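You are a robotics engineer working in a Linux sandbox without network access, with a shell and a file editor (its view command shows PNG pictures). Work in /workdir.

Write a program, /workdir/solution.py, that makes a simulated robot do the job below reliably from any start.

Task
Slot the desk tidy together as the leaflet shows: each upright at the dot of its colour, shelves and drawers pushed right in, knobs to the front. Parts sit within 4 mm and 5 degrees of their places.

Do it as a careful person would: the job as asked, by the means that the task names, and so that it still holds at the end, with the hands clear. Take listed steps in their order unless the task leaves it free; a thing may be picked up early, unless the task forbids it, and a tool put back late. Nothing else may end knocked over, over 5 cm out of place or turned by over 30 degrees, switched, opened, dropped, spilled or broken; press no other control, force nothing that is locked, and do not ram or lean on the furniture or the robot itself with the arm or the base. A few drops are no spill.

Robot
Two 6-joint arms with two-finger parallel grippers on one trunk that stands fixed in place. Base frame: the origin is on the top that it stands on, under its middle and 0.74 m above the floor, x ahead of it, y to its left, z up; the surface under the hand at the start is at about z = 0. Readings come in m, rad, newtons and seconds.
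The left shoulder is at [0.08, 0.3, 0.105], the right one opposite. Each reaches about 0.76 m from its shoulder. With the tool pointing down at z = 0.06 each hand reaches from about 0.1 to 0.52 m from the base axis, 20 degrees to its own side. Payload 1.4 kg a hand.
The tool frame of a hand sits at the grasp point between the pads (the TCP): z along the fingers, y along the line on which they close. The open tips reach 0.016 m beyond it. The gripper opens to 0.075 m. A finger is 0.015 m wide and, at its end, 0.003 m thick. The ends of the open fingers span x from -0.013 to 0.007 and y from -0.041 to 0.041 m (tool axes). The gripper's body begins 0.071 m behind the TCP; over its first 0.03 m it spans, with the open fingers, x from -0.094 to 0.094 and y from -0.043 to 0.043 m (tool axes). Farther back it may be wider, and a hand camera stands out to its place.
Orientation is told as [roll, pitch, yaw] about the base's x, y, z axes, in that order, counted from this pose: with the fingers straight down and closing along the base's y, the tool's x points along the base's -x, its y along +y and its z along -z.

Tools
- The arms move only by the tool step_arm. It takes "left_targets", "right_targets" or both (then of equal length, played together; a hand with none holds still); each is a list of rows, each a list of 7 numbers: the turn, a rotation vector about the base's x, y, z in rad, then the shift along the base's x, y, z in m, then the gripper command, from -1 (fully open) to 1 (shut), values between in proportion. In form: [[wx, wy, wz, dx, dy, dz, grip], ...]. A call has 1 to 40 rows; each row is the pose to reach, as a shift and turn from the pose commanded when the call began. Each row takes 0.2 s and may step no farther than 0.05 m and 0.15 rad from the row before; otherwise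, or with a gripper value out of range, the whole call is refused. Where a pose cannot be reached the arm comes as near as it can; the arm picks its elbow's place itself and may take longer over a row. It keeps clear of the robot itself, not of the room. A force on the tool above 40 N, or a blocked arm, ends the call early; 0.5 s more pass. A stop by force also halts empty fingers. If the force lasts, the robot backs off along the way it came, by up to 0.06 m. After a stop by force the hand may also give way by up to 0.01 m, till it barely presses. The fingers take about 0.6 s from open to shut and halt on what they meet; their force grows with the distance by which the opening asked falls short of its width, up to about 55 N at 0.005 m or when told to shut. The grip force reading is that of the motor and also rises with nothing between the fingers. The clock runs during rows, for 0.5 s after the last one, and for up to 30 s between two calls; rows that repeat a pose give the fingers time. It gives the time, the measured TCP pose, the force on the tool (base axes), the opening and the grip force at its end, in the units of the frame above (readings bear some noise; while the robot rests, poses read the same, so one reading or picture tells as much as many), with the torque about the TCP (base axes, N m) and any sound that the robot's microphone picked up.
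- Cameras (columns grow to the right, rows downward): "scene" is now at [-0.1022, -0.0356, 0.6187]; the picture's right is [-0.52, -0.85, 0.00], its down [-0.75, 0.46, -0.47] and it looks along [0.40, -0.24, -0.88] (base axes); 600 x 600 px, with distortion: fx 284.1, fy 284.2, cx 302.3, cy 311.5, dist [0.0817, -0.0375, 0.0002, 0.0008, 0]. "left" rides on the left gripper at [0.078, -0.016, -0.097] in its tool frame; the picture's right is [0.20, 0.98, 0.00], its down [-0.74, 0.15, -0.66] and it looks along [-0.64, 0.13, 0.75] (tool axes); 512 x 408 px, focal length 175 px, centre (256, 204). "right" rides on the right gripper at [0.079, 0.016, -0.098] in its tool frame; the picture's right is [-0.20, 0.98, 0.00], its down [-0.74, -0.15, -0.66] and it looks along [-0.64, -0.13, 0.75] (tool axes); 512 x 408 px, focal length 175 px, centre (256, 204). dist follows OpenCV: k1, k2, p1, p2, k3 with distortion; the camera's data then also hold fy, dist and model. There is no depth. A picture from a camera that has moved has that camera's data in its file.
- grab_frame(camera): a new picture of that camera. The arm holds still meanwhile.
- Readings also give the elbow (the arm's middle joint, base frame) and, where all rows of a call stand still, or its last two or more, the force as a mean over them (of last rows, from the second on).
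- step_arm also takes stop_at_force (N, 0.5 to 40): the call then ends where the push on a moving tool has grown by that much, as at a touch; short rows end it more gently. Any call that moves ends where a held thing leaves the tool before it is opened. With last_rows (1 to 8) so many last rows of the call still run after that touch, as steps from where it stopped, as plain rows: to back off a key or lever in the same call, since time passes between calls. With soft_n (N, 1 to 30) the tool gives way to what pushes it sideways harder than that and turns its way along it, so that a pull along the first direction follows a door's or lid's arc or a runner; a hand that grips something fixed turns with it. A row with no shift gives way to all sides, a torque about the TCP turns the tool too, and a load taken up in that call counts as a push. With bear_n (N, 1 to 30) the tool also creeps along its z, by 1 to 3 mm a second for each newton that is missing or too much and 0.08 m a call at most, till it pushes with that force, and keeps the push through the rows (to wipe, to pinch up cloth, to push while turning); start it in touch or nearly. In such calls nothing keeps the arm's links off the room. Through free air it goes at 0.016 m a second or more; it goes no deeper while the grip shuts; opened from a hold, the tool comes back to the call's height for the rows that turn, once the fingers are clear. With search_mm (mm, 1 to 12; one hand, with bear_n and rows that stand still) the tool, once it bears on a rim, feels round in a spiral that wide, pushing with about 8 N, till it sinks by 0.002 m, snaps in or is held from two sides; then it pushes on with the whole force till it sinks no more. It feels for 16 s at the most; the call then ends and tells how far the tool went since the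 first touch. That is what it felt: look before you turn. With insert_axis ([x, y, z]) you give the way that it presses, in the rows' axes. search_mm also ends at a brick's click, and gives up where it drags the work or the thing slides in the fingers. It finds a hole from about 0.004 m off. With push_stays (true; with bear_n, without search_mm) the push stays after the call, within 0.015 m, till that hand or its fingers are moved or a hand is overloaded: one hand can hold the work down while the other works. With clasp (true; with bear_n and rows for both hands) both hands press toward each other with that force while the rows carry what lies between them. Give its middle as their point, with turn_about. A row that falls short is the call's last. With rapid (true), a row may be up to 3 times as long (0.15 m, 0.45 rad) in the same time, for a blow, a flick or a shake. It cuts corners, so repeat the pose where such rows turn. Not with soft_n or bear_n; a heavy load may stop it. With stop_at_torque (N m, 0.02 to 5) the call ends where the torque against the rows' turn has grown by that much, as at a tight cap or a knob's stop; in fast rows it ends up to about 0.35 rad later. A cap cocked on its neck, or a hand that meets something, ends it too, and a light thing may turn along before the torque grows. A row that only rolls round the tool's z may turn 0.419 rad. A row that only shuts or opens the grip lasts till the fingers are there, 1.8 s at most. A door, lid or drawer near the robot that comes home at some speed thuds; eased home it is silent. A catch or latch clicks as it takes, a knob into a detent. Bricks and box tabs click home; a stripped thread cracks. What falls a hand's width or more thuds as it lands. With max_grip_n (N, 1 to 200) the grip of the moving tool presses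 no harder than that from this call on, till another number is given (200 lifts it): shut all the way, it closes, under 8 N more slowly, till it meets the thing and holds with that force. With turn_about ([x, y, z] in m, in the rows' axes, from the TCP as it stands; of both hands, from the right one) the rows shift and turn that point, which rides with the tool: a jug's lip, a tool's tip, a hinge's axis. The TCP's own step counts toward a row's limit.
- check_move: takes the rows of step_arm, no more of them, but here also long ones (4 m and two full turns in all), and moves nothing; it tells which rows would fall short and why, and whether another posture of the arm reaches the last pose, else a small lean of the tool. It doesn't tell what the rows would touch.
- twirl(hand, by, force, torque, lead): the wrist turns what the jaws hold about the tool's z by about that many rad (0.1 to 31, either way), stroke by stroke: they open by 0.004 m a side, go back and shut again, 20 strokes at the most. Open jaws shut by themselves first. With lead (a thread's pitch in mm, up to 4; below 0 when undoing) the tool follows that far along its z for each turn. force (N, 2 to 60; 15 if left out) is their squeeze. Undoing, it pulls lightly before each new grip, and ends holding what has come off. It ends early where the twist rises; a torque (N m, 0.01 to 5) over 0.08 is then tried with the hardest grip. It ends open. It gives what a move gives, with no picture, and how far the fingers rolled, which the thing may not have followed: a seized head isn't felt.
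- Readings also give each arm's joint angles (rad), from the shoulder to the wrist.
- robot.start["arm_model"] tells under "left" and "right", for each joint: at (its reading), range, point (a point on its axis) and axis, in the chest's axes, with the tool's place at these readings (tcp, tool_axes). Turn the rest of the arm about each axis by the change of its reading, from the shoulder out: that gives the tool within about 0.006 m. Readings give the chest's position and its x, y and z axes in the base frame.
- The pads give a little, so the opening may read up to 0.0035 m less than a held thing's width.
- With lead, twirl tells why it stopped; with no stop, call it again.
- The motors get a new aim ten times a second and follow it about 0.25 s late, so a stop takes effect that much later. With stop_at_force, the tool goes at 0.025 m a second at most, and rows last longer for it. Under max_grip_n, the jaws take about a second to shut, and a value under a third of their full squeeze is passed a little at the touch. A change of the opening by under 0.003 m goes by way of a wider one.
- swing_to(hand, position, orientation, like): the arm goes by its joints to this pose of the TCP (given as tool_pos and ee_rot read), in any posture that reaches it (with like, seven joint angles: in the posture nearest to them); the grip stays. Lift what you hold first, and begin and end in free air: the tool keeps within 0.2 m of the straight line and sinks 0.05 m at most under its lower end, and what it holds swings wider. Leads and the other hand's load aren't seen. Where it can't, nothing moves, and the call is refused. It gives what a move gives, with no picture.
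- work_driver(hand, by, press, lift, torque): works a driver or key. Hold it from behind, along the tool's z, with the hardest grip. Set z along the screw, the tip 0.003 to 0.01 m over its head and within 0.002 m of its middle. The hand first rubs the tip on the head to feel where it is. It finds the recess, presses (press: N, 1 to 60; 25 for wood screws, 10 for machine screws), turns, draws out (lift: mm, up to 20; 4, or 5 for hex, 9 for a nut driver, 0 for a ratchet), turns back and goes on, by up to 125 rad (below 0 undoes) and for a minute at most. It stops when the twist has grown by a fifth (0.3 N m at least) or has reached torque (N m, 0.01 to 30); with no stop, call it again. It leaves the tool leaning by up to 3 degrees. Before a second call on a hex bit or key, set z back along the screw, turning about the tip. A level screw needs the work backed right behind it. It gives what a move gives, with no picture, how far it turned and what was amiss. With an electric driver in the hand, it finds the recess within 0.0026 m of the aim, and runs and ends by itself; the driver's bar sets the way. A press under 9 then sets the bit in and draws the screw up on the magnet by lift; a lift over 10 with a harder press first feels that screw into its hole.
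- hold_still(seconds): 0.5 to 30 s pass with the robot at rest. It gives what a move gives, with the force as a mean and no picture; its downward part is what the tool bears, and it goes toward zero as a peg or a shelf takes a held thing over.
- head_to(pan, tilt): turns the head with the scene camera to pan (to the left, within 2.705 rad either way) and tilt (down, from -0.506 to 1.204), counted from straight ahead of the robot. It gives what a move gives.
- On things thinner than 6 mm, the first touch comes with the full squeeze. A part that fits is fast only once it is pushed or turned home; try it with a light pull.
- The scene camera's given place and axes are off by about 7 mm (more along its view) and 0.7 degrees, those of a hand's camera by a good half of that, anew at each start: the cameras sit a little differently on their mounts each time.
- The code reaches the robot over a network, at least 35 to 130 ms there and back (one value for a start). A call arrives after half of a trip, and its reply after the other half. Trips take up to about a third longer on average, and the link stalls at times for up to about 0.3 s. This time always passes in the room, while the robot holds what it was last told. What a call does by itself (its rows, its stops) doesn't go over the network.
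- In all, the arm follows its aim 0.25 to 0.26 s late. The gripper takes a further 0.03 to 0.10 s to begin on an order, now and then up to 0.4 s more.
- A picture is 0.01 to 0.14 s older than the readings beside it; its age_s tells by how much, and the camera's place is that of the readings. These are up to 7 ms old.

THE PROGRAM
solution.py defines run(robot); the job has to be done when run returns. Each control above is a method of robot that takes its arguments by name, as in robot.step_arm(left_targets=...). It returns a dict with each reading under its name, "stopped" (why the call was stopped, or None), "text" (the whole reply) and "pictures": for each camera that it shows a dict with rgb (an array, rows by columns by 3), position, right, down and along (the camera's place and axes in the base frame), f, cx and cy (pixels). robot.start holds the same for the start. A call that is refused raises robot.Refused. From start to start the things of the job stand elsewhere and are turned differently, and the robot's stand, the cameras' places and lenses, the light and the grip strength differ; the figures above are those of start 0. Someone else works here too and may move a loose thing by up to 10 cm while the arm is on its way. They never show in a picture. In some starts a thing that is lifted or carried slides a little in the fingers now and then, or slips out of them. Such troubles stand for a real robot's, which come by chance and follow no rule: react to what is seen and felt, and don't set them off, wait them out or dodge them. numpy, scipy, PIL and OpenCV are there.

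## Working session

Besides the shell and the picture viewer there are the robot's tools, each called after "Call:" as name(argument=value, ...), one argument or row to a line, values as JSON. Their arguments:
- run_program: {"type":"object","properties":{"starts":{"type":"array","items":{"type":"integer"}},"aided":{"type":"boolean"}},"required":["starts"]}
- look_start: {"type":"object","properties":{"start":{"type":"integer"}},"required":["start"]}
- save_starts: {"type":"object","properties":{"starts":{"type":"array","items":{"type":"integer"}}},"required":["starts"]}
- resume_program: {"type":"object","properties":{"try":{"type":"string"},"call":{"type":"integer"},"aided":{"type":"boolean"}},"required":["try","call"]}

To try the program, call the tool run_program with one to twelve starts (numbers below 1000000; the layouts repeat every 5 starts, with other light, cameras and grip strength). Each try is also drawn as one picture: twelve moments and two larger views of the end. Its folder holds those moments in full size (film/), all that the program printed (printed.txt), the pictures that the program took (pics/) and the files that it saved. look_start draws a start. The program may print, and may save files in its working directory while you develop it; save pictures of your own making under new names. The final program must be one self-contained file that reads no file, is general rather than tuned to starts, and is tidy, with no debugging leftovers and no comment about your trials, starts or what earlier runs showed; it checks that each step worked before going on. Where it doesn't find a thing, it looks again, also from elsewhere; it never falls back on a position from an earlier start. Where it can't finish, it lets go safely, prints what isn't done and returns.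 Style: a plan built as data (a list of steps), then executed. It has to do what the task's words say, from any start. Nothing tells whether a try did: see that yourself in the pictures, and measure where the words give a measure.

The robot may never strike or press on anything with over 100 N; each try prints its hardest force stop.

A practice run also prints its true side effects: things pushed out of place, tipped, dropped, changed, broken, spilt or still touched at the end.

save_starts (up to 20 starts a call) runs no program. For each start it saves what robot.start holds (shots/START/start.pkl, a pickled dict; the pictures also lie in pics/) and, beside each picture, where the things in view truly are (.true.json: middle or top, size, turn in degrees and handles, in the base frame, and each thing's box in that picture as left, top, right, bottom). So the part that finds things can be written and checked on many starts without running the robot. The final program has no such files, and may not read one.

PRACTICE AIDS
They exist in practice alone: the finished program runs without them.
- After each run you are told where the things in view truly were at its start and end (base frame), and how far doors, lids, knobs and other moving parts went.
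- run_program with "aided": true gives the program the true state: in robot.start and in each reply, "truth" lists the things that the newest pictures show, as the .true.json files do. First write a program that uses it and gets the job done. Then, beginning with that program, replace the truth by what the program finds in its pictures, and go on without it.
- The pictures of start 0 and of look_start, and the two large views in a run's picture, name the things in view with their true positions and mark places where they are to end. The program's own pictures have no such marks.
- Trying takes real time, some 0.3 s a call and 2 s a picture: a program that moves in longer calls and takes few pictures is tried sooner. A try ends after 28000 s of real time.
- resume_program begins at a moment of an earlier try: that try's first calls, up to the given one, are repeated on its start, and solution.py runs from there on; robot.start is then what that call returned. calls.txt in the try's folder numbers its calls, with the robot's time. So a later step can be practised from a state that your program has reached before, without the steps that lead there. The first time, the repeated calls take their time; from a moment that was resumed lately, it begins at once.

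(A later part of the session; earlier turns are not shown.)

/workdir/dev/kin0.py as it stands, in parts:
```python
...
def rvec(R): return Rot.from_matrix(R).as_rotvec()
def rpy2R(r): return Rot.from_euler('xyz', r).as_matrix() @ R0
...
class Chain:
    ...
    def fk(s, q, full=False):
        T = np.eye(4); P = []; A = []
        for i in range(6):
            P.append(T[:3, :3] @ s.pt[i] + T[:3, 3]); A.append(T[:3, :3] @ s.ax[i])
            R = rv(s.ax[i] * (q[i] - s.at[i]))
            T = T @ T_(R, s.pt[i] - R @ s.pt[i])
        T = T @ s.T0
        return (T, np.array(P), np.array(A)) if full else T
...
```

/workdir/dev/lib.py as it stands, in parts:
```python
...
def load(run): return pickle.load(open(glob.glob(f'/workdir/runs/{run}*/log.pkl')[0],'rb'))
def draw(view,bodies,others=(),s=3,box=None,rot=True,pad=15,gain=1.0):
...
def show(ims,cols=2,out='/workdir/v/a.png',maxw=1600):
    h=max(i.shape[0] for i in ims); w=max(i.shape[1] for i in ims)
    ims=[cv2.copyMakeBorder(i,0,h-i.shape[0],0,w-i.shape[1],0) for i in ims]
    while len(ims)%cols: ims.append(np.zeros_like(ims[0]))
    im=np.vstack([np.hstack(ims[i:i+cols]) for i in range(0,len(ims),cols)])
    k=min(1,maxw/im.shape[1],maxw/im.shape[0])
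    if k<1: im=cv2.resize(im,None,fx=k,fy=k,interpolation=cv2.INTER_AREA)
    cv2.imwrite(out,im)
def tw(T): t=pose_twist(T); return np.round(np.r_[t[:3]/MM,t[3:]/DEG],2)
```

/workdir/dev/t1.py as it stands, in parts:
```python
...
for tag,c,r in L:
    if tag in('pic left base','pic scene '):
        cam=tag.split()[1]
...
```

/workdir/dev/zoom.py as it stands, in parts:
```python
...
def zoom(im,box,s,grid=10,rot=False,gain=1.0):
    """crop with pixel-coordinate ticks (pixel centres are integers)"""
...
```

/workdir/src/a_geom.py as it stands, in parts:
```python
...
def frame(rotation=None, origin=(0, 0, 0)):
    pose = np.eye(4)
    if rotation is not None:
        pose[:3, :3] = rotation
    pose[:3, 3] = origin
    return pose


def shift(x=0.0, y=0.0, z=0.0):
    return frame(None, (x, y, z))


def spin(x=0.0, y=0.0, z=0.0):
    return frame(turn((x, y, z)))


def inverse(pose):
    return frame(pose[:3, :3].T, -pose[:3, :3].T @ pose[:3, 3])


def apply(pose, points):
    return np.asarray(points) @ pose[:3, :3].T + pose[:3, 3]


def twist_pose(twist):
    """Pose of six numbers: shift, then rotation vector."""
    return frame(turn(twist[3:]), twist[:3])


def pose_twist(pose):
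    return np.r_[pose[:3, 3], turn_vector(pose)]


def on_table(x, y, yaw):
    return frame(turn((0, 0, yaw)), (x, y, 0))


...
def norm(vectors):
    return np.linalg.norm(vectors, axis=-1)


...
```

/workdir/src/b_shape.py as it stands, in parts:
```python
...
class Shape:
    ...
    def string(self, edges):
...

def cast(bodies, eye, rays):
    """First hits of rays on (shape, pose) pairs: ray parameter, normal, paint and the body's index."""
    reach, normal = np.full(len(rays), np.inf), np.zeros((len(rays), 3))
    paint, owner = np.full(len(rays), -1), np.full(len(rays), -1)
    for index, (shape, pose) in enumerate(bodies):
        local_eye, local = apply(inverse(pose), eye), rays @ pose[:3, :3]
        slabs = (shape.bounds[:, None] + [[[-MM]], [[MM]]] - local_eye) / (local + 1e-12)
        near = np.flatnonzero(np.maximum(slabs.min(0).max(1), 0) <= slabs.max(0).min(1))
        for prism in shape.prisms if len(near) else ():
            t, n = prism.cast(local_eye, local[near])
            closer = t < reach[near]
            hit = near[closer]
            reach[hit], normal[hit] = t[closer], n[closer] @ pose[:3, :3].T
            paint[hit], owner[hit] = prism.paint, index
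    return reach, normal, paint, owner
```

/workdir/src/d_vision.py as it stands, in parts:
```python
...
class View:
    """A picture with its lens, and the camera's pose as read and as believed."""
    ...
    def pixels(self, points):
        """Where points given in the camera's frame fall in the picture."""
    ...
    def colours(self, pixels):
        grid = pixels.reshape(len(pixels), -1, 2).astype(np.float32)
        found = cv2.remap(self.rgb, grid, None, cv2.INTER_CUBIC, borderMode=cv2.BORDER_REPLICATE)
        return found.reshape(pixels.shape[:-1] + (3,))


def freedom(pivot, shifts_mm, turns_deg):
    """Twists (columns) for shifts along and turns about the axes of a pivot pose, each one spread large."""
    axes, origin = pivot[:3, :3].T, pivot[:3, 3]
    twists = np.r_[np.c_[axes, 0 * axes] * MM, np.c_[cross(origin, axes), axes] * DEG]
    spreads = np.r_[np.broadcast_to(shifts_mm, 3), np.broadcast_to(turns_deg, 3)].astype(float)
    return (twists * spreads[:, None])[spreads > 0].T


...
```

View /workdir/v/a.png

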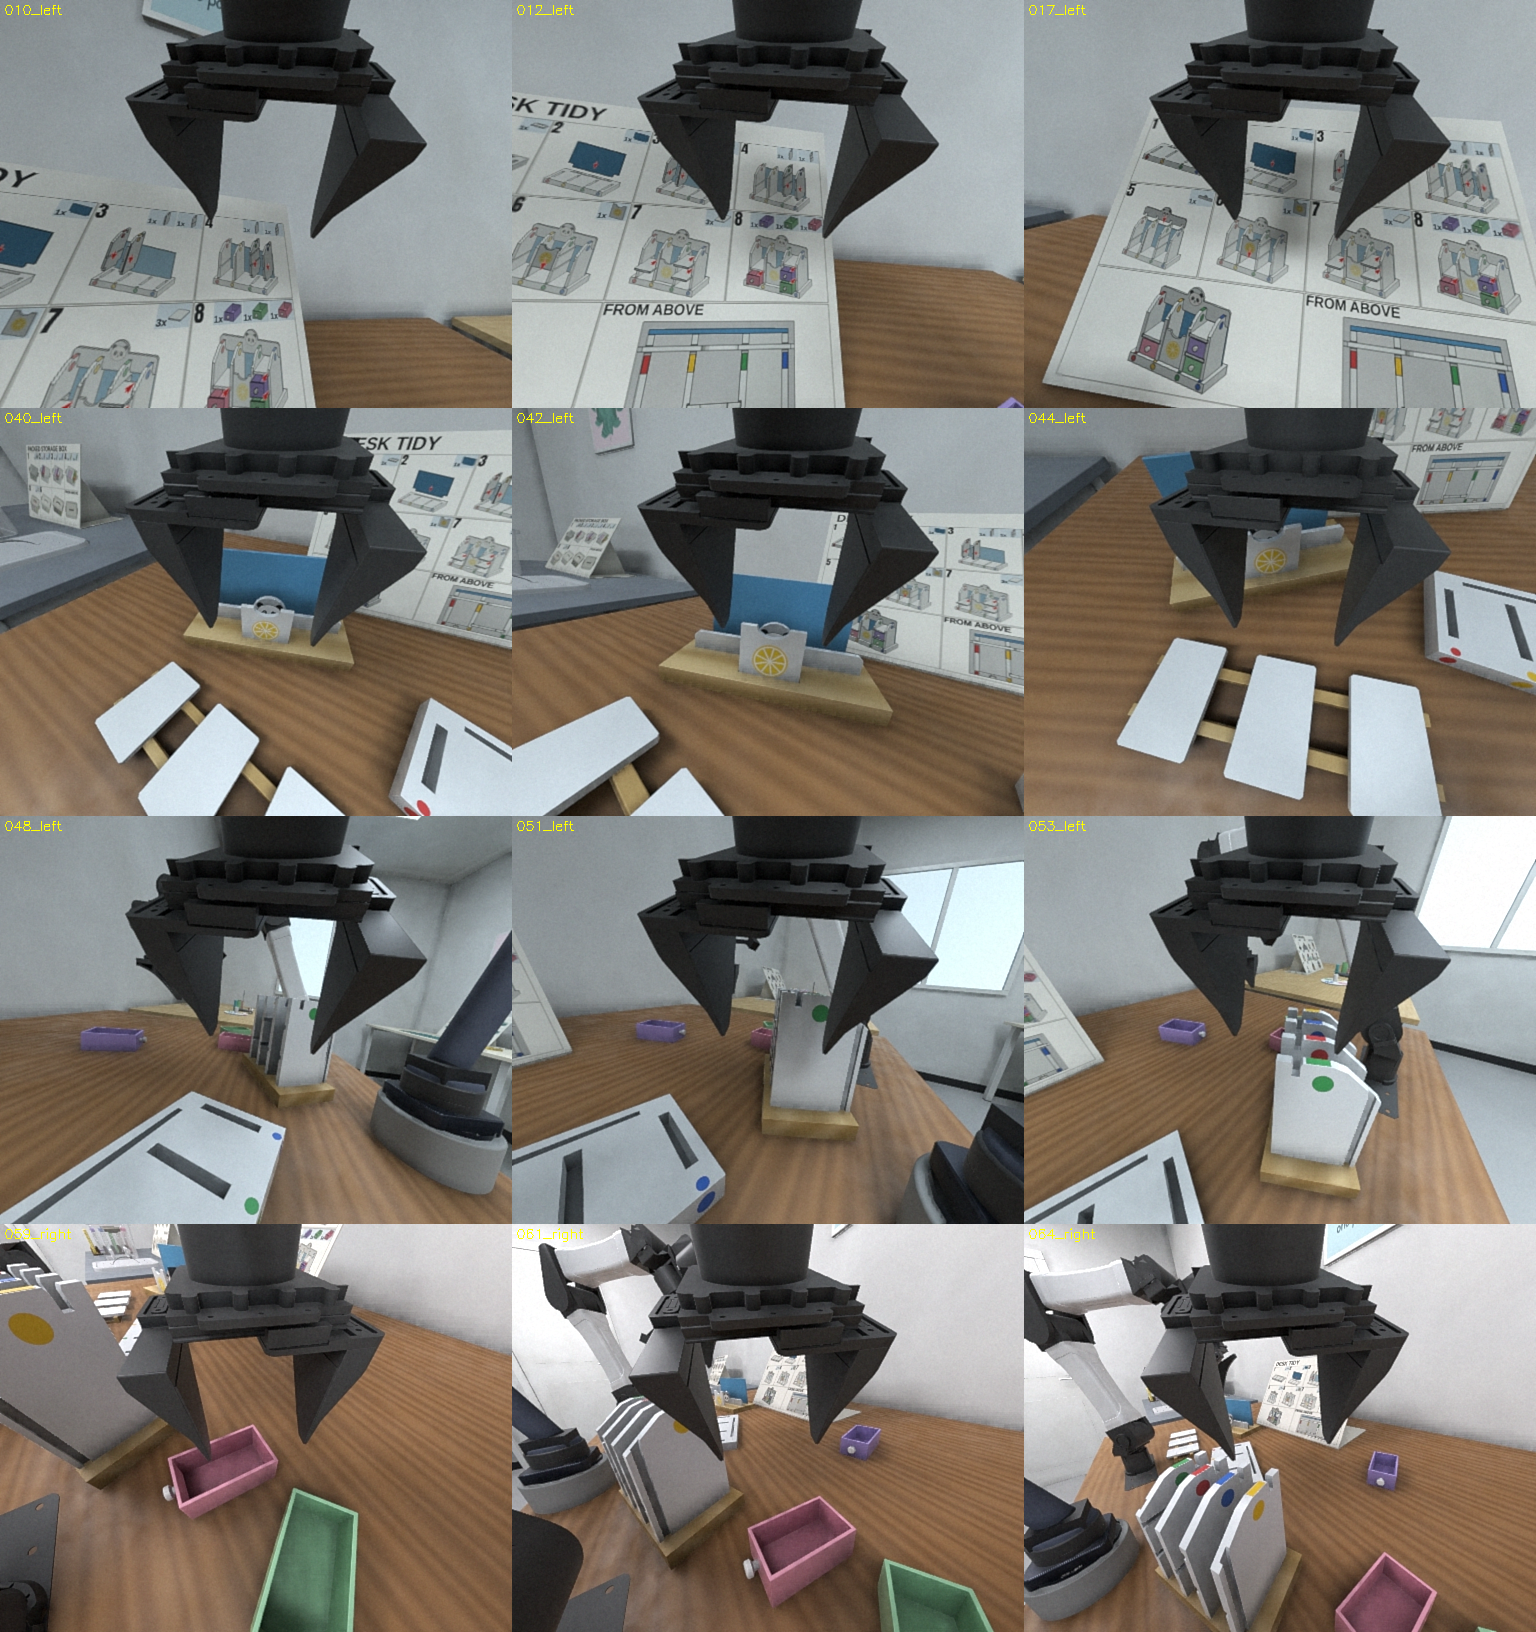

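```bash
cd /workdir/dev; cat > t5.py <<'E'
exec(open('kin0.py').read())
import pickle
np.set_printoptions(precision=4,suppress=True,linewidth=170)
for n in (0,2,3,6,9,18):
    s=pickle.load(open(f'../shots/{n}/start.pkl','rb'))
    print(n,s['chest position'],s['head pan, tilt'] if 'head pan, tilt' in s else [k for k in s], s['left_tool_pos'],s['right_tool_pos'])
    for h in ('left','right'):
        c=Chain(s['arm_model'][h],np.array(s['chest position']))
        T,P,A=c.fk(np.array([0,0,np.pi/2,np.pi/2,np.pi/2,0]),True)
        if n in (0,9):
            print(h,c.rng.T); print(np.c_[P,A]); print(T[:3])
        q=np.array(s[h+'_joint angles'])[J]
        C=c.fk(q); print('  fk-read',(C[:3,3]-s[h+'_tool_pos'])*1000, np.degrees(rvec(C[:3,:3]@rpy2R(s[h+'_ee_rot']).T)))
print(s.keys()); print(s['text'])
E
python3 t5.py; cat ../runs/004_start4/printed.txt | tail -30
```

```text
0 [0.0002, 0.0002, 0.1052] [-0.552, 1.086] [0.3977, 0.2948, 0.1175] [0.1582, -0.539, 0.1244]
left [[-2.5831 -1.5359  0.0349 -1.5359  0.0349 -2.0595]
 [ 3.0194  2.0595  3.0543  1.5359  3.1067  2.0595]]
[[ 0.0602  0.3002  0.0643  0.      0.     -1.    ]
 [ 0.0802  0.3002  0.1052 -0.0001  1.      0.    ]
 [ 0.0802  0.3001  0.3692 -0.0001  1.     -0.    ]
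 [ 0.3252  0.3002  0.4292 -0.0001  1.     -0.    ]
 [ 0.3647  0.3003  0.3552  1.      0.0001 -0.    ]
 [ 0.3251  0.3002  0.3199  0.     -0.0001  1.    ]]
[[-1.     -0.0001 -0.      0.2812]
 [-0.0001  1.      0.0001  0.3002]
 [ 0.      0.0001 -1.      0.189 ]]
  fk-read [0.3544 0.068  0.3891] [ 0.0201 -0.0824  0.0066]
right [[-2.5831 -1.5359  0.0349 -1.5359  0.0349 -2.0595]
 [ 3.0194  2.0595  3.0543  1.5359  3.1067  2.0595]]
[[ 0.0602 -0.2998  0.0643  0.      0.      1.    ]
 [ 0.0802 -0.2997  0.1052 -0.      1.      0.    ]
 [ 0.0802 -0.2998  0.3693 -0.      1.      0.    ]
 [ 0.3252 -0.2998  0.4292 -0.      1.     -0.    ]
 [ 0.3647 -0.2998  0.3552 -1.      0.     -0.0001]
 [ 0.3252 -0.2999  0.32    0.0001 -0.0001 -1.    ]]
[[-1.      0.      0.0001  0.2813]
 [ 0.      1.     -0.0001 -0.2999]
 [-0.0001 -0.0001 -1.      0.189 ]]
  fk-read [ 0.1699  0.1519 -0.3089] [ 0.0394 -0.0038  0.0053]
2 [0.0, -0.0, 0.105] [0.04, 0.946] [0.3971, 0.2942, 0.1178] [0.3983, -0.2951, 0.1244]
  fk-read [ 0.2168  0.2411 -0.2308] [0.0155 0.0409 0.1185]
  fk-read [0.1701 0.5406 0.1103] [ 0.0997 -0.0875 -0.0033]
3 [0.0, -0.0001, 0.1051] [0.079, 1.037] [0.3976, 0.2934, 0.1172] [0.398, -0.2943, 0.125]
  fk-read [0.2511 0.4362 0.1459] [ 0.0096 -0.0267  0.1103]
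  fk-read [-0.0398 -0.3327  0.0472] [ 0.036   0.0338 -0.0084]
6 [-0.0, -0.0, 0.1051] [0.075, 1.1] [0.3968, 0.2944, 0.145] [0.3973, -0.294, 0.1315]
  fk-read [-0.1434  0.038  -0.0542] [0.0038 0.0914 0.1147]
  fk-read [0.1506 0.005  0.3307] [-0.0061 -0.0861 -0.0563]
9 [-0.0001, 0.0001, 0.105] [0.115, 1.03] [0.4029, 0.2943, 0.1269] [0.3973, -0.295, 0.1255]
left [[-2.5831 -1.5359  0.0349 -1.5359  0.0349 -2.0595]
 [ 3.0194  2.0595  3.0543  1.5359  3.1067  2.0595]]
[[ 0.0599  0.3001  0.0641  0.      0.     -1.    ]
 [ 0.0799  0.3001  0.105  -0.0001  1.      0.    ]
 [ 0.0799  0.3001  0.3691 -0.0001  1.     -0.    ]
 [ 0.3249  0.3001  0.4291 -0.0001  1.     -0.    ]
 [ 0.3644  0.3001  0.355   1.      0.0001 -0.0001]
 [ 0.3249  0.3001  0.3197  0.      0.0001  1.    ]]
[[-1.     -0.     -0.      0.2808]
 [-0.      1.     -0.0001  0.3001]
 [ 0.     -0.0001 -1.      0.1888]]
  fk-read [-0.1308  0.1912  0.1533] [-0.0153  0.0331 -0.0551]
right [[-2.5831 -1.5359  0.0349 -1.5359  0.0349 -2.0595]
 [ 3.0194  2.0595  3.0543  1.5359  3.1067  2.0595]]
[[ 0.0599 -0.2999  0.0641  0.      0.      1.    ]
 [ 0.0799 -0.2999  0.105  -0.      1.      0.    ]
 [ 0.0799 -0.2999  0.3691 -0.      1.     -0.    ]
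 [ 0.3249 -0.2998  0.4291 -0.      1.      0.    ]
 [ 0.3644 -0.2998  0.355  -1.     -0.     -0.    ]
 [ 0.3249 -0.2999  0.3198  0.     -0.0001 -1.    ]]
[[-1.     -0.      0.      0.2809]
 [-0.      1.     -0.0001 -0.2998]
 [-0.     -0.0001 -1.      0.1887]]
  fk-read [-0.1572 -0.1589 -0.0301] [-0.0229  0.0864  0.0023]
18 [0.0, 0.0001, 0.1051] [0.113, 0.998] [0.3978, 0.2938, 0.1173] [0.3982, -0.2941, 0.1248]
  fk-read [0.0083 0.5685 0.0748] [-0.0446 -0.0321  0.0013]
  fk-read [-0.2492 -0.3407  0.2444] [0.0391 0.0359 0.002 ]
dict_keys(['stopped', 'text', 't', 'left_tool_pos', 'left_ee_rot', 'left_contact_force', 'left_torque', 'left_opening', 'left_grip_force', 'left_joint angles', 'left_elbow', 'right_tool_pos', 'right_ee_rot', 'right_contact_force', 'right_torque', 'right_opening', 'right_grip_force', 'right_joint angles', 'right_elbow', 'chest position', 'chest axes', 'head pan, tilt', 'pictures', 'arm_model'])
t: 0.0
left_tool_pos: [0.3978, 0.2938, 0.1173]
left_ee_rot: [-0.01, 0.002, 0.004]
left_contact_force: [0.0, 0.1, -0.7]
left_torque: [0.02, 0.01, -0.02]
left_opening: 0.075
left_grip_force: 0.1
left_joint angles: [0.01, 0.431, 0.0, 1.33, 1.382, 1.56, 0.014]
left_elbow: [0.1901, 0.299, 0.345]
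right_tool_pos: [0.3982, -0.2941, 0.1248]
right_ee_rot: [0.01, 0.009, -0.005]
right_contact_force: [0.3, -0.6, 0.2]
right_torque: [-0.01, -0.01, 0.0]
right_opening: 0.075
right_grip_force: 0.1
right_joint angles: [0.009, 0.442, 0.0, 1.285, 1.424, 1.56, 0.014]
right_elbow: [0.193, -0.299, 0.3439]
chest position: [0.0, 0.0001, 0.1051]
chest axes: [[1.0, 0.0, 0.0], [0.0, 1.0, 0.0], [0.0, 0.0, 1.0]]
head pan, tilt: [0.113, 0.998]
right_tool_pos: [0.3977, -0.2949, 0.1253]
right_ee_rot: [0.009, 0.01, -0.004]
right_contact_force: [0.2, -0.6, 0.2]
right_torque: [0.03, -0.01, -0.02]
right_opening: 0.075
right_grip_force: 0.0
right_joint angles: [0.009, 0.442, 0.0, 1.283, 1.428, 1.562, 0.012]
right_elbow: [0.1932, -0.2989, 0.344]
left joints allow a turn about the tool's z of: [2.094, -2.094]
chest position: [0.0002, -0.0, 0.105]
chest axes: [[1.0, 0.0, 0.0], [0.0, 1.0, 0.0], [0.0, 0.0, 1.0]]
head pan, tilt: [0.084, 0.948]
taken
left go [0.5  0.33 0.27] err mm [  4.3  -1.1 -58.1] deg [-0.15 -0.08  0.32] F [-4.4, -0.8, -2.8] None [] t 2.8
left go [0.5  0.23 0.27] err mm [ 10.4   0.6 -55.1] deg [-0.9  -1.74 -1.22] F [-4.3, 0.9, -3.6] None [] t 4.5
left go [0.5  0.13 0.27] err mm [ 11.   -0.1 -52. ] deg [-1.04 -1.8  -1.02] F [-4.7, 2.5, -3.4] None [] t 6.4
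left go [0.5  0.03 0.27] err mm [ 12.5  71.8 -56.5] deg [-1.04 -1.62 -1.25] F [-1.2, -0.4, 0.3] None [] t 7.5
left go [0.49 0.03 0.19] err mm [ 10.9  74.8 -69.7] deg [ 0.16  1.01 -0.72] F [5.1, -1.7, 1.0] None [] t 8.9
left go [0.49 0.13 0.19] err mm [ 12.1  73.7 -67.7] deg [0.2  0.04 0.74] F [4.0, -1.2, 1.2] None [] t 10.6
left go [0.49 0.23 0.19] err mm [ 11.   75.5 -66.4] deg [-0.15  0.09  0.72] F [4.2, 0.0, 1.5] None [] t 12.3
left go [0.49 0.3  0.19] err mm [  9.   72.8 -62.1] deg [-0.19 -1.    0.57] F [-1.9, -0.8, -1.1] None [] t 13.7
left go [0.48 0.23 0.16] err mm [ 11.7  72.4 -65.2] deg [-0.84  0.21 -1.17] F [3.2, 0.7, 1.2] None [] t 15.2
left go [0.48 0.13 0.12] err mm [ 14.   72.9 -48.9] deg [-1.04 -1.91 -1.31] F [0.2, 0.2, 1.5] None [] t 16.9
left go [0.48 0.05 0.12] err mm [ 10.8  74.1 -56.5] deg [-1.19 -1.91 -1.34] F [-3.7, 1.9, -1.7] None [] t 18.4
left go [0.33 0.1  0.12] err mm [ 16.6  72.3 -63.3] deg [-0.34 -1.47  0.52] F [2.9, -1.0, 0.6] None [] t 20.5
left go [0.3  0.1  0.06] err mm [ 25.6  78.  -24.5] deg [-1.93 -4.47 -0.01] F [3.3, 3.1, 22.4] None [] t 21.9
left go [0.3  0.1  0.06] err mm [ 20.7  76.1 -25.8] deg [-2.41 -3.99  0.42] F [3.8, 0.9, 14.8] None [] t 23.6
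left go [0.3 0.1 0.2] err mm [ 11.5  71.9 -66.4] deg [-0.63 -0.11 -0.97] F [0.3, 0.1, -0.8] None [] t 25.5
left go [0.3  0.39 0.2 ] err mm [ 11.8  73.6 -59.3] deg [ 0.7  -1.47  0.7 ] F [-3.1, -1.7, -1.7] None [] t 28.4
left go [0.27 0.39 0.1 ] err mm [  7.   70.5 -57.4] deg [-1.08  0.72  0.19] F [0.7, 1.7, 3.7] None [] t 30.0
```

```bash
cd /workdir; cat > src/e_kin.py <<'E'
# ---------------------------------------------------------------- the arm's geometry

JOINT_RANGE = np.array([[-2.583, -1.536, 0.035, -1.536, 0.035, -2.06], [3.019, 2.06, 3.054, 1.536, 3.107, 2.06]])
TOOL_DOWN = np.diag([-1.0, 1.0, -1.0])
UPPER_ARM, FOREARM, WRIST_DROP = 0.264, np.array([0.245, 0.0, 0.06]), 0.074
TOOL_FROM_WRIST = np.array([0.044, 0.0, 0.1662])


def about(axis, angles):
    """Rotation matrices about one of the three axes."""
    first, second = (axis + 1) % 3, (axis + 2) % 3
    matrix = np.zeros(np.shape(angles) + (3, 3))
    matrix[..., axis, axis] = 1
    matrix[..., first, first] = matrix[..., second, second] = np.cos(angles)
    matrix[..., second, first] = np.sin(angles)
    matrix[..., first, second] = -np.sin(angles)
    return matrix


class Linkage:
    """Six joint angles to a tool pose and back, for one or many at a time."""

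    def __init__(self, hand):
        self.side = 1 if hand == "left" else -1
        self.foot = np.array([0.06, 0.3 * self.side, 0.105])

    def unfold(self, joints):
        """The tool's pose, and the places of the shoulder, the elbow and the two wrist joints."""
        q = np.moveaxis(np.asarray(joints), -1, 0)
        swung = about(2, -self.side * q[0])
        wrist = swung @ about(1, q[1] + q[2] + q[3] - np.pi)
        places = [self.foot + 0.02 * swung[..., 0]]
        places.append(places[-1] + UPPER_ARM * (swung @ about(1, q[1]))[..., 2])
        places.append(places[-1] + swung @ about(1, q[1] + q[2] - np.pi / 2) @ FOREARM)
        places.append(places[-1] - WRIST_DROP * wrist[..., 2])
        pose = np.zeros(q.shape[1:] + (4, 4))
        pose[..., :3, :3] = wrist @ about(0, self.side * (q[4] - np.pi / 2)) @ about(2, self.side * q[5]) @ TOOL_DOWN
        pose[..., :3, 3] = places[-1] + pose[..., :3, :3] @ TOOL_FROM_WRIST
        pose[..., 3, 3] = 1
        return pose, np.stack(places, axis=-2)

    def pose(self, joints):
        return self.unfold(joints)[0]

    def joints(self, pose):
        """The joint angles of a pose; not-a-number where the arm is too short."""
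        wrist = pose[..., :3, 3] - pose[..., :3, :3] @ TOOL_FROM_WRIST - self.foot
        swing = np.arctan2(wrist[..., 1], wrist[..., 0])
        local = about(2, -swing) @ pose[..., :3, :3] @ TOOL_DOWN
        pitch = np.arctan2(local[..., 0, 2], local[..., 2, 2])
        out = norm(wrist[..., :2]) - 0.02 + WRIST_DROP * np.sin(pitch)
        up = wrist[..., 2] + WRIST_DROP * np.cos(pitch)
        span, lower = np.hypot(out, up), norm(FOREARM)
        with np.errstate(invalid="ignore"):
            shoulder = np.arctan2(out, up) - np.arccos((UPPER_ARM ** 2 + span ** 2 - lower ** 2) / (2 * UPPER_ARM * span))
            elbow = np.arccos((span ** 2 - UPPER_ARM ** 2 - lower ** 2) / (2 * UPPER_ARM * lower))
        elbow = elbow + np.arctan2(FOREARM[2], FOREARM[0])
        return np.stack([-self.side * swing, shoulder, elbow, pitch + np.pi - shoulder - elbow,
                         np.pi / 2 - self.side * np.arcsin(np.clip(local[..., 1, 2], -1, 1)),
                         self.side * np.arctan2(local[..., 1, 0], local[..., 1, 1])], axis=-1)


def leeway(joints):
    """How far the nearest joint is from the end of its travel or the arm from full stretch, in rad."""
    room = np.minimum(joints - JOINT_RANGE[0], JOINT_RANGE[1] - joints)
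    room[..., 2] = np.minimum(room[..., 2], joints[..., 2] - 0.5)
    return np.nan_to_num(room.min(-1), nan=-1.0)
E
cd dev; cat > t6.py <<'E'
from lib import *
import json
exec(open('kin0.py').read())
s=pickle.load(open('../shots/3/start.pkl','rb'))
rng=np.random.default_rng(0)
for h in HANDS:
    c=Chain(s['arm_model'][h],np.array(s['chest position'])); L=Linkage(h)
    for k in range(3):
        q=rng.uniform([-1,0,.6,0,.5,-2],[1,1,2,1.5,2.5,2])
        print(tw(inverse(c.fk(q))@L.pose(q)), np.abs(L.joints(L.pose(q))-q).max())
LAY={0:((0.257,-0.309,-95),(0.327,-0.526,-90)),1:((0.297,0.102,-74),(0.318,-0.13,-65)),2:((0.248,0.089,-84),(0.2,-0.143,-88)),3:((0.247,0.114,-91),(0.235,-0.119,-73)),4:((0.259,0.105,-112),(0.146,-0.13,-68))}
HX={'green':-57,'red':-19,'blue':19,'yellow':57}
for n,(b,hd) in LAY.items():
    B=on_table(b[0],b[1],b[2]*DEG); H=on_table(hd[0],hd[1],hd[2]*DEG)
    for col in SLOT_X:
        out=[]
        for h in HANDS:
            L=Linkage(h); best=(-9,)
            for flip in (0,1):
              for lean in range(-45,61,5):
                for (y,z) in ((0,125),(-10,110),(-25,100),(10,110)):
                    G=shift(0,y*MM,z*MM)@spin(lean*DEG)@spin(z=np.pi/2+flip*np.pi)@frame(TOOL_DOWN)
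                    P=np.array([F@shift(z=dz)@G for F in (B@shift(SLOT_X[col]*MM),H@shift(HX[col]*MM)) for dz in (0,0.035)])
                    m=leeway(L.joints(P))
                    if m.min()>best[0]: best=(round(m.min(),2),flip,lean,y,z,m.round(2))
            out.append(best)
        print(n,col,*out,sep=' | ')
E
python3 t6.py
```

```text
[-0.17  0.07 -0.12  0.   -0.01  0.01] 1.2212453270876722e-15
[ 0.01 -0.06  0.07  0.    0.   -0.  ] 4.440892098500626e-16
[ 0.13  0.06 -0.04 -0.01  0.    0.  ] 4.440892098500626e-16
[ 0.15 -0.01 -0.18 -0.    0.   -0.  ] 6.106226635438361e-16
[-0.02  0.14 -0.04 -0.   -0.   -0.01] 4.440892098500626e-16
[-0.06  0.07  0.02 -0.   -0.   -0.01] 6.661338147750939e-16
0 | red | (np.float64(-1.0), 0, -45, 0, 125, array([-1., -1., -1., -1.])) | (np.float64(0.65), 0, 40, 10, 110, array([0.67, 0.65, 0.89, 0.75]))
0 | yellow | (np.float64(-1.0), 0, -45, 0, 125, array([-1., -1., -1., -1.])) | (np.float64(0.6), 0, 40, 10, 110, array([0.6 , 0.67, 0.79, 0.65]))
0 | green | (np.float64(-1.0), 0, -45, 0, 125, array([-1., -1., -1., -1.])) | (np.float64(0.6), 0, 35, 10, 110, array([0.66, 0.6 , 0.83, 0.69]))
0 | blue | (np.float64(-1.0), 0, -45, 0, 125, array([-1., -1., -1., -1.])) | (np.float64(0.65), 0, 40, 10, 110, array([0.65, 0.66, 0.85, 0.71]))
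1 | red | (np.float64(-1.0), 0, -45, 0, 125, array([-0.28, -0.41, -1.  , -1.  ])) | (np.float64(0.53), 0, 50, -25, 100, array([0.68, 0.53, 0.55, 0.68]))
1 | yellow | (np.float64(-1.0), 0, -45, 0, 125, array([-0.32, -0.45, -1.  , -1.  ])) | (np.float64(0.66), 0, 50, 0, 125, array([0.85, 0.71, 0.66, 0.8 ]))
1 | green | (np.float64(-0.05), 1, 40, 10, 110, array([ 0.3 ,  0.3 ,  0.09, -0.05])) | (np.float64(0.8), 0, 45, 10, 110, array([0.95, 0.82, 0.8 , 0.93]))
1 | blue | (np.float64(-1.0), 0, -45, 0, 125, array([-1., -1., -1., -1.])) | (np.float64(0.79), 0, 40, 10, 110, array([0.93, 0.79, 0.82, 0.9 ]))
2 | red | (np.float64(0.25), 1, 60, 10, 110, array([0.31, 0.35, 0.37, 0.25])) | (np.float64(0.42), 0, 60, 10, 110, array([0.54, 0.42, 0.52, 0.52]))
2 | yellow | (np.float64(-1.0), 0, -45, 0, 125, array([-0.28, -0.41, -1.  , -1.  ])) | (np.float64(0.5), 0, 50, 10, 110, array([0.64, 0.5 , 0.53, 0.5 ]))
2 | green | (np.float64(0.33), 1, 60, 10, 110, array([0.42, 0.42, 0.45, 0.33])) | (np.float64(0.53), 0, 55, 10, 110, array([0.67, 0.67, 0.61, 0.53]))
2 | blue | (np.float64(0.12), 1, 60, 10, 110, array([0.43, 0.43, 0.25, 0.12])) | (np.float64(0.52), 0, 60, 10, 110, array([0.61, 0.61, 0.52, 0.52]))
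3 | red | (np.float64(-0.07), 1, 30, -25, 100, array([-0.04, -0.04,  0.08, -0.07])) | (np.float64(-0.25), 1, 60, 10, 110, array([ 0.18, -0.05, -0.25, -0.25]))
3 | yellow | (np.float64(-1.0), 0, -45, 0, 125, array([-0.32, -0.45, -1.  , -1.  ])) | (np.float64(0.33), 0, 60, 10, 110, array([0.48, 0.33, 0.36, 0.5 ]))
3 | green | (np.float64(0.07), 1, 35, 10, 110, array([0.12, 0.12, 0.21, 0.07])) | (np.float64(0.52), 0, 60, 10, 110, array([0.52, 0.52, 0.59, 0.7 ]))
3 | blue | (np.float64(-0.3), 1, 45, 10, 110, array([ 0.23,  0.23, -0.08, -0.3 ])) | (np.float64(0.56), 0, 50, 10, 110, array([0.7 , 0.56, 0.56, 0.7 ]))
4 | red | (np.float64(0.04), 0, -10, -25, 100, array([0.17, 0.04, 0.22, 0.07])) | (np.float64(-1.0), 0, -45, 0, 125, array([-1.  , -1.  , -0.22, -0.35]))
4 | yellow | (np.float64(-0.38), 0, -40, -25, 100, array([-0.25, -0.38,  0.04, -0.19])) | (np.float64(-1.0), 0, -45, 0, 125, array([-1.  , -1.  , -0.21, -0.35]))
4 | green | (np.float64(0.1), 0, -5, -25, 100, array([0.23, 0.1 , 0.26, 0.12])) | (np.float64(0.01), 1, 25, 10, 110, array([0.15, 0.01, 0.23, 0.23]))
4 | blue | (np.float64(-0.08), 0, -15, -25, 100, array([ 0.05, -0.08,  0.12, -0.05])) | (np.float64(0.12), 0, 5, -25, 100, array([0.26, 0.12, 0.31, 0.17]))
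```

```bash
cd /workdir/dev; cat > t7.py <<'E'
from lib import *
from zoom import *
import pickle
CAML=frame(Rotation.from_matrix([[0.2033,-0.7384,-0.643],[0.9791,0.1536,0.1333],[0.0004,-0.6566,0.7543]]).as_matrix(),[0.078,-0.0165,-0.0977])
ims=[]
for n,h in ((3,'left'),(4,'left'),(6,'right'),(9,'right')):
    s=pickle.load(open(f'../shots/{n}/start.pkl','rb'))
    im=s['pictures'][h]['rgb'][...,::-1]
    if h=='right': im=im[:,::-1]
    im=np.ascontiguousarray(im)
    g=(255*(im/255.)**0.6).astype(np.uint8)
    ims.append(zoom(g,(70,150,400,408),2.4))
show(ims,2)
E
python3 t7.py
```

```text
(no output)
```

View /workdir/v/a.png

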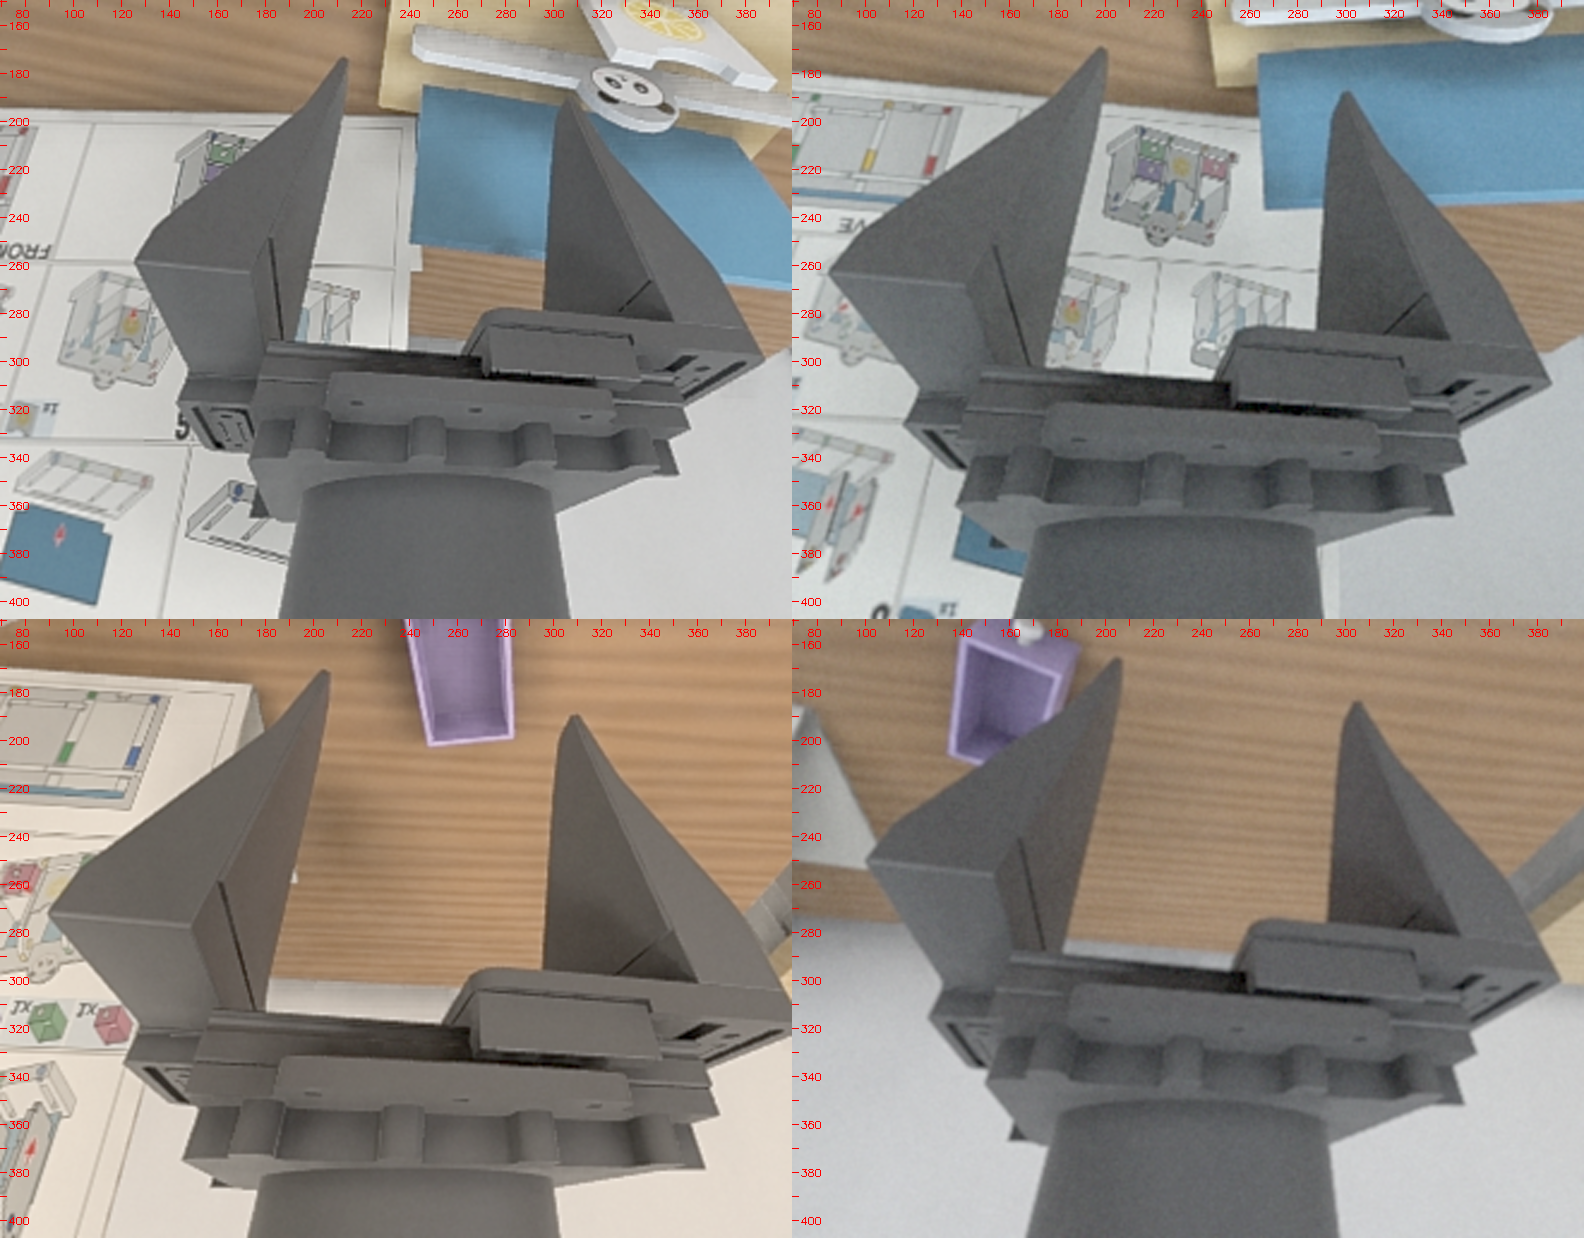

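```bash
cd /workdir; cat >> src/b_shape.py <<'E'
E
python3 - <<'E'
import re
s=open('/workdir/src/b_shape.py').read()
s=s.replace('''def cast(bodies, eye, rays):''','''class Wires(Shape):
    """Bare lines (mm) that hide nothing."""

    def __init__(self, lines):
        lines = [np.array(line, float) * MM for line in lines]
        self.points, self.tangents = self.string(edge for line in lines for edge in zip(line, line[1:]))
        self.prisms, self.bounds = [], np.zeros((2, 3))


def cast(bodies, eye, rays):''')
open('/workdir/src/b_shape.py','w').write(s)
E
cd dev; cat > t8.py <<'E'
from lib import *
from scipy.optimize import least_squares
CAML=frame(Rotation.from_matrix([[0.2033,-0.7384,-0.643],[0.9791,0.1536,0.1333],[0.0004,-0.6566,0.7543]]).as_matrix(),[0.0783,-0.0165,-0.0977])
def mk(p,h):
    p=dict(p)
    if h=='right': p['rgb']=np.ascontiguousarray(p['rgb'][:,::-1])
    v=View(p); v.pose=CAML.copy(); return v
views=[];ops=[];grp=[]
k=0
for n in (0,2,3,4,6,7,8,9,11,12,13,14,16,17,18,19):
    s=pickle.load(open(f'../shots/{n}/start.pkl','rb'))
    for h in HANDS:
        views.append(mk(s['pictures'][h],h)); ops.append(75.); grp.append(k)
        if n==3 and h=='left': k3=k
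        k+=1
NG=k
log=load('009'); last=None; seen=[]
for tag,c,r in log:
    if 'left_opening' in r: last=r['left_opening']
    if tag.startswith('pic left'): seen.append((last,r['pictures']['left']))
for o,p in seen[-5:]:
    print(o); 
    if o>0.01: views.append(mk(p,'left')); ops.append(o*1000); grp.append(k3)
# x front, tip y, k1 y,z, k2 y,z, corner z(A), back tip x,y,z, back x,y
P0=np.array([6.3,2.2,7.2,-11.5,24.9,-50,-61,-6,0.3,15.5,-52.4,4.4,15.,-68])
def lines(P,o):
    out=[]
    for s in (-1,1):
        f=lambda x,y,z:(x,s*(y+o/2),z)
        zc=P[6] if s<0 else P[13]
        out.append([f(P[0],P[1],P[12]),f(P[0],P[2],P[3]),f(P[0],P[4],P[5]),f(P[0],P[4],zc)])
        out.append([f(P[7],P[8],P[9]),f(P[10],P[11],-32.2)])
        if s<0: out.append([f(P[0],P[4],zc),f(P[0]-30,P[4],zc)])
    return out
def segs(P,o): return np.array([e for l in lines(P,o) for e in zip(l,l[1:])])*MM
TS=np.linspace(.06,.94,14)
def pts(P,o):
    S=segs(P,o); return (S[:,:1]+TS[None,:,None]*(S[:,1:]-S[:,:1])).reshape(-1,3), np.repeat((S[:,1]-S[:,0])/norm(S[:,1]-S[:,0])[:,None],len(TS),0)
M=np.zeros((NG,6))
for v,o,g in list(zip(views,ops,grp))[:NG]:
    f=Fit(v,[(Wires(lines(P0,o)),np.eye(4))],freedom(v.pose,4,0.6),reach=30)
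    M[g]=pose_twist(inverse(CAML)@inverse(f.motion)@CAML); print(g,round(f.quality,2),tw(twist_pose(M[g])))
P=P0.copy()
for it in range(5):
    obs=[]
    for v,o,g in zip(views,ops,grp):
        v.pose=CAML@twist_pose(M[g]); X,T=pts(P,o); E=inverse(v.pose)
        px=v.pixels(apply(E,X)); al=v.pixels(apply(E,X+T*MM))-px; al/=norm(al)[:,None]; nr=al[:,::-1]*(1,-1)
        R=3 if it<2 else 2
        st=np.arange(-R-.5,R+.51,.125); c=sum(v.colours(px[:,None]+st[None,:,None]*nr[:,None]+k*al[:,None]) for k in(-1,0,1))/3
        e=norm(c[:,8:]-c[:,:-8]); b=e.argmax(1); ok=(e.max(1)>15)&(b>0)&(b<e.shape[1]-1)
        obs.append((ok,px+st[4:-4][b][:,None]*nr,nr))
    def res(x):
        P=x[:len(P0)]; M=x[len(P0):].reshape(-1,6)*np.r_[[MM]*3,[DEG]*3]; r=[]
        for v,o,g,(ok,q,nr) in zip(views,ops,grp,obs):
            px=v.pixels(apply(inverse(CAML@twist_pose(M[g])),pts(P,o)[0]))
            d=np.sum((px-q)*nr,1)[ok]/0.3
            r.append(np.sign(d)*np.sqrt(np.log1p(d*d)))
        return np.concatenate(r+[(M/np.r_[[3*MM]*3,[.45*DEG]*3]).ravel(),(P-P0)/2.0])
    x=least_squares(res,np.r_[P,(M/np.r_[[MM]*3,[DEG]*3]).ravel()],max_nfev=8,diff_step=None).x
    P=x[:len(P0)]; M=x[len(P0):].reshape(-1,6)*np.r_[[MM]*3,[DEG]*3]
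    print(it,P.round(2),np.sqrt(np.mean(res(x)**2)))
print((M/np.r_[[MM]*3,[DEG]*3]).round(2)); print((M/np.r_[[MM]*3,[DEG]*3]).mean(0),(M/np.r_[[MM]*3,[DEG]*3]).std(0))
ims=[]
for i in (0,5,9,20,NG+1,NG+3):
    v=views[i]; v.pose=CAML@twist_pose(M[grp[i]]); ims.append(draw(v,[(Wires(lines(P,ops[i])),np.eye(4))],s=2.4,box=[70,150,400,340],rot=False,gain=1.5))
show(ims,2)
E
time python3 t8.py
```

```text
0.0749
0.056
0.0381
0.0189
0.0
0 0.67 [  0.18  -2.51 -13.12  -0.95  -0.48  -0.3 ]
1 0.69 [ 4.45  1.66 -0.18 -1.15 -0.1  -0.4 ]
2 0.62 [ 5.65 -2.74  0.59 -1.09 -0.18 -0.24]
3 0.65 [-1.81 -2.95  0.38 -0.84 -0.77  0.04]
4 0.68 [ -3.32  -1.42 -11.24  -0.73  -0.42   0.13]
5 0.72 [ 3.29 -3.64 -5.44 -1.06 -0.14  0.11]
6 0.73 [ 4.34 -0.95 -0.71 -1.06 -0.17 -0.12]
7 0.7 [-0.64  0.3  -9.63 -0.83 -0.34 -0.09]
8 0.77 [  1.89   1.42 -11.    -0.92  -0.29  -0.37]
9 0.68 [-0.7  -2.59  2.54 -1.04 -0.46 -0.25]
10 0.63 [-0.19 -0.99 -5.55 -1.02 -0.15  0.22]
11 0.71 [ 2.23 -1.86  0.73 -1.09 -0.41 -0.01]
12 0.63 [-1.63 -0.84 -7.64 -0.83 -0.48 -0.06]
13 0.68 [-0.66 -2.24  2.89 -0.87 -0.7  -0.29]
14 0.7 [ -2.6   -3.16 -10.51  -0.96  -0.45  -0.02]
15 0.64 [ 1.65  2.9  -3.29 -0.84 -0.72 -0.45]
16 0.76 [ 3.74 -5.84 -0.63 -1.13 -0.53  0.3 ]
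17 0.61 [-4.05 -0.3   2.84 -0.96  0.44  0.24]
18 0.64 [ 4.15 -2.79 -6.73 -1.04 -0.23 -0.35]
19 0.68 [ 4.2  -3.85 -9.95 -0.98 -0.5  -0.51]
20 0.66 [ 2.3  -3.58 -3.33 -0.68 -0.18  0.07]
21 0.68 [ 1.36 -4.67 -2.93 -0.49 -0.61 -0.34]
22 0.74 [ 2.44  2.66  1.11 -1.12 -0.34 -0.25]
23 0.61 [-6.29 -0.23 -3.31 -0.89 -0.91 -0.15]
24 0.72 [-1.88 -1.57  1.83 -1.35 -0.65  0.41]
25 0.63 [-2.99  3.17  1.19 -0.96 -0.45  0.22]
26 0.7 [ 4.55 -0.14 -4.73 -0.89 -0.18 -0.1 ]
27 0.65 [-2.49 -2.68  1.06 -1.08  0.52 -0.22]
28 0.67 [ 0.63 -2.04  2.69 -0.93 -0.67 -0.17]
29 0.7 [-0.69 -2.04  3.52 -0.81 -0.37  0.07]
30 0.73 [  1.29  -3.33 -10.4   -0.98  -0.16  -0.04]
31 0.68 [-0.34 -0.42  0.05 -1.21 -0.63 -0.29]
0 [  5.12   2.69   7.61 -11.26  23.49 -48.9  -62.69  -6.15  -0.45  14.71 -49.34   2.29  15.08 -66.12] 0.7124310257955095
1 [  5.3    2.87   7.69 -11.32  23.39 -48.63 -63.13  -5.93  -0.37  15.29 -48.89   2.18  15.09 -66.84] 0.6502229717470506
2 [  5.31   2.9    7.72 -11.22  23.39 -48.51 -63.06  -5.9   -0.36  15.36 -49.     2.2   15.15 -68.  ] 0.5716697108310962
3 [  5.32   2.87   7.7  -11.32  23.37 -48.57 -63.08  -5.91  -0.36  15.41 -48.87   2.16  15.12 -68.08] 0.5662996411341172
4 [  5.32   2.89   7.71 -11.26  23.38 -48.56 -63.06  -5.88  -0.38  15.32 -48.9    2.17  15.1  -67.95] 0.5662133340307759
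[[-0.58 -0.72 -9.37  0.13 -0.15 -0.21]
 [ 4.33  2.76  3.68 -0.31  0.05 -0.08]
 [ 4.16 -1.07  3.51 -0.13  0.4  -0.26]
 [-3.13 -0.95  3.01  0.27 -0.18  0.05]
 [-4.43 -0.49 -6.63  0.03  0.17  0.28]
 [ 2.33 -1.91 -2.09 -0.02  0.3   0.28]
 [ 3.18  0.74  2.49 -0.02  0.36  0.02]
 [-1.78  1.82 -5.45  0.19  0.2  -0.02]
 [ 2.05  2.52 -6.44 -0.03 -0.19  0.07]
 [-1.54 -1.63  6.29 -0.29  0.04 -0.04]
 [-1.41  0.2  -1.92 -0.3   0.42  0.33]
 [ 1.72 -0.16  3.75 -0.09 -0.12  0.21]
 [-2.05  0.1  -3.39 -0.14 -0.19  0.1 ]
 [-1.2  -1.18  6.59 -0.07 -0.3  -0.01]
 [-2.93 -2.52 -6.05 -0.35 -0.12  0.36]
 [ 1.65  4.68  0.18  0.29 -0.62 -0.23]
 [ 2.08 -3.61  1.98  0.15  0.1   0.21]
 [-2.83  2.36  2.54  0.02 -0.21  0.29]
 [ 3.61 -1.33 -3.19 -0.19  0.04 -0.12]
 [ 3.84 -2.16 -6.52 -0.02 -0.3  -0.31]
 [ 1.13 -2.99  0.7  -0.14  0.37  0.25]
 [ 0.76 -3.63  0.81  0.28 -0.21 -0.01]
 [ 2.64  3.8   5.06 -0.19 -0.29  0.12]
 [-6.94  0.65  0.71 -0.26 -0.42  0.04]
 [-3.43 -0.03  4.88 -0.38  0.05  0.41]
 [-4.33  4.47  4.71 -0.05  0.22  0.26]
 [ 4.48  1.25 -0.78  0.08 -0.05  0.24]
 [-1.71 -0.01  0.76 -0.11  0.02 -0.25]
 [-1.43 -0.18  5.44  0.11  0.17 -0.35]
 [-1.84 -1.1   7.27 -0.04  0.27  0.26]
 [ 1.06 -2.15 -6.22 -0.17  0.06  0.29]
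 [-1.28  0.84  3.6  -0.38 -0.15 -0.21]]
[-0.119 -0.051  0.31  -0.066 -0.008  0.062] [2.913 2.142 4.561 0.187 0.251 0.216]
real	0m26.363s
user	0m35.627s
sys	0m0.490s
```

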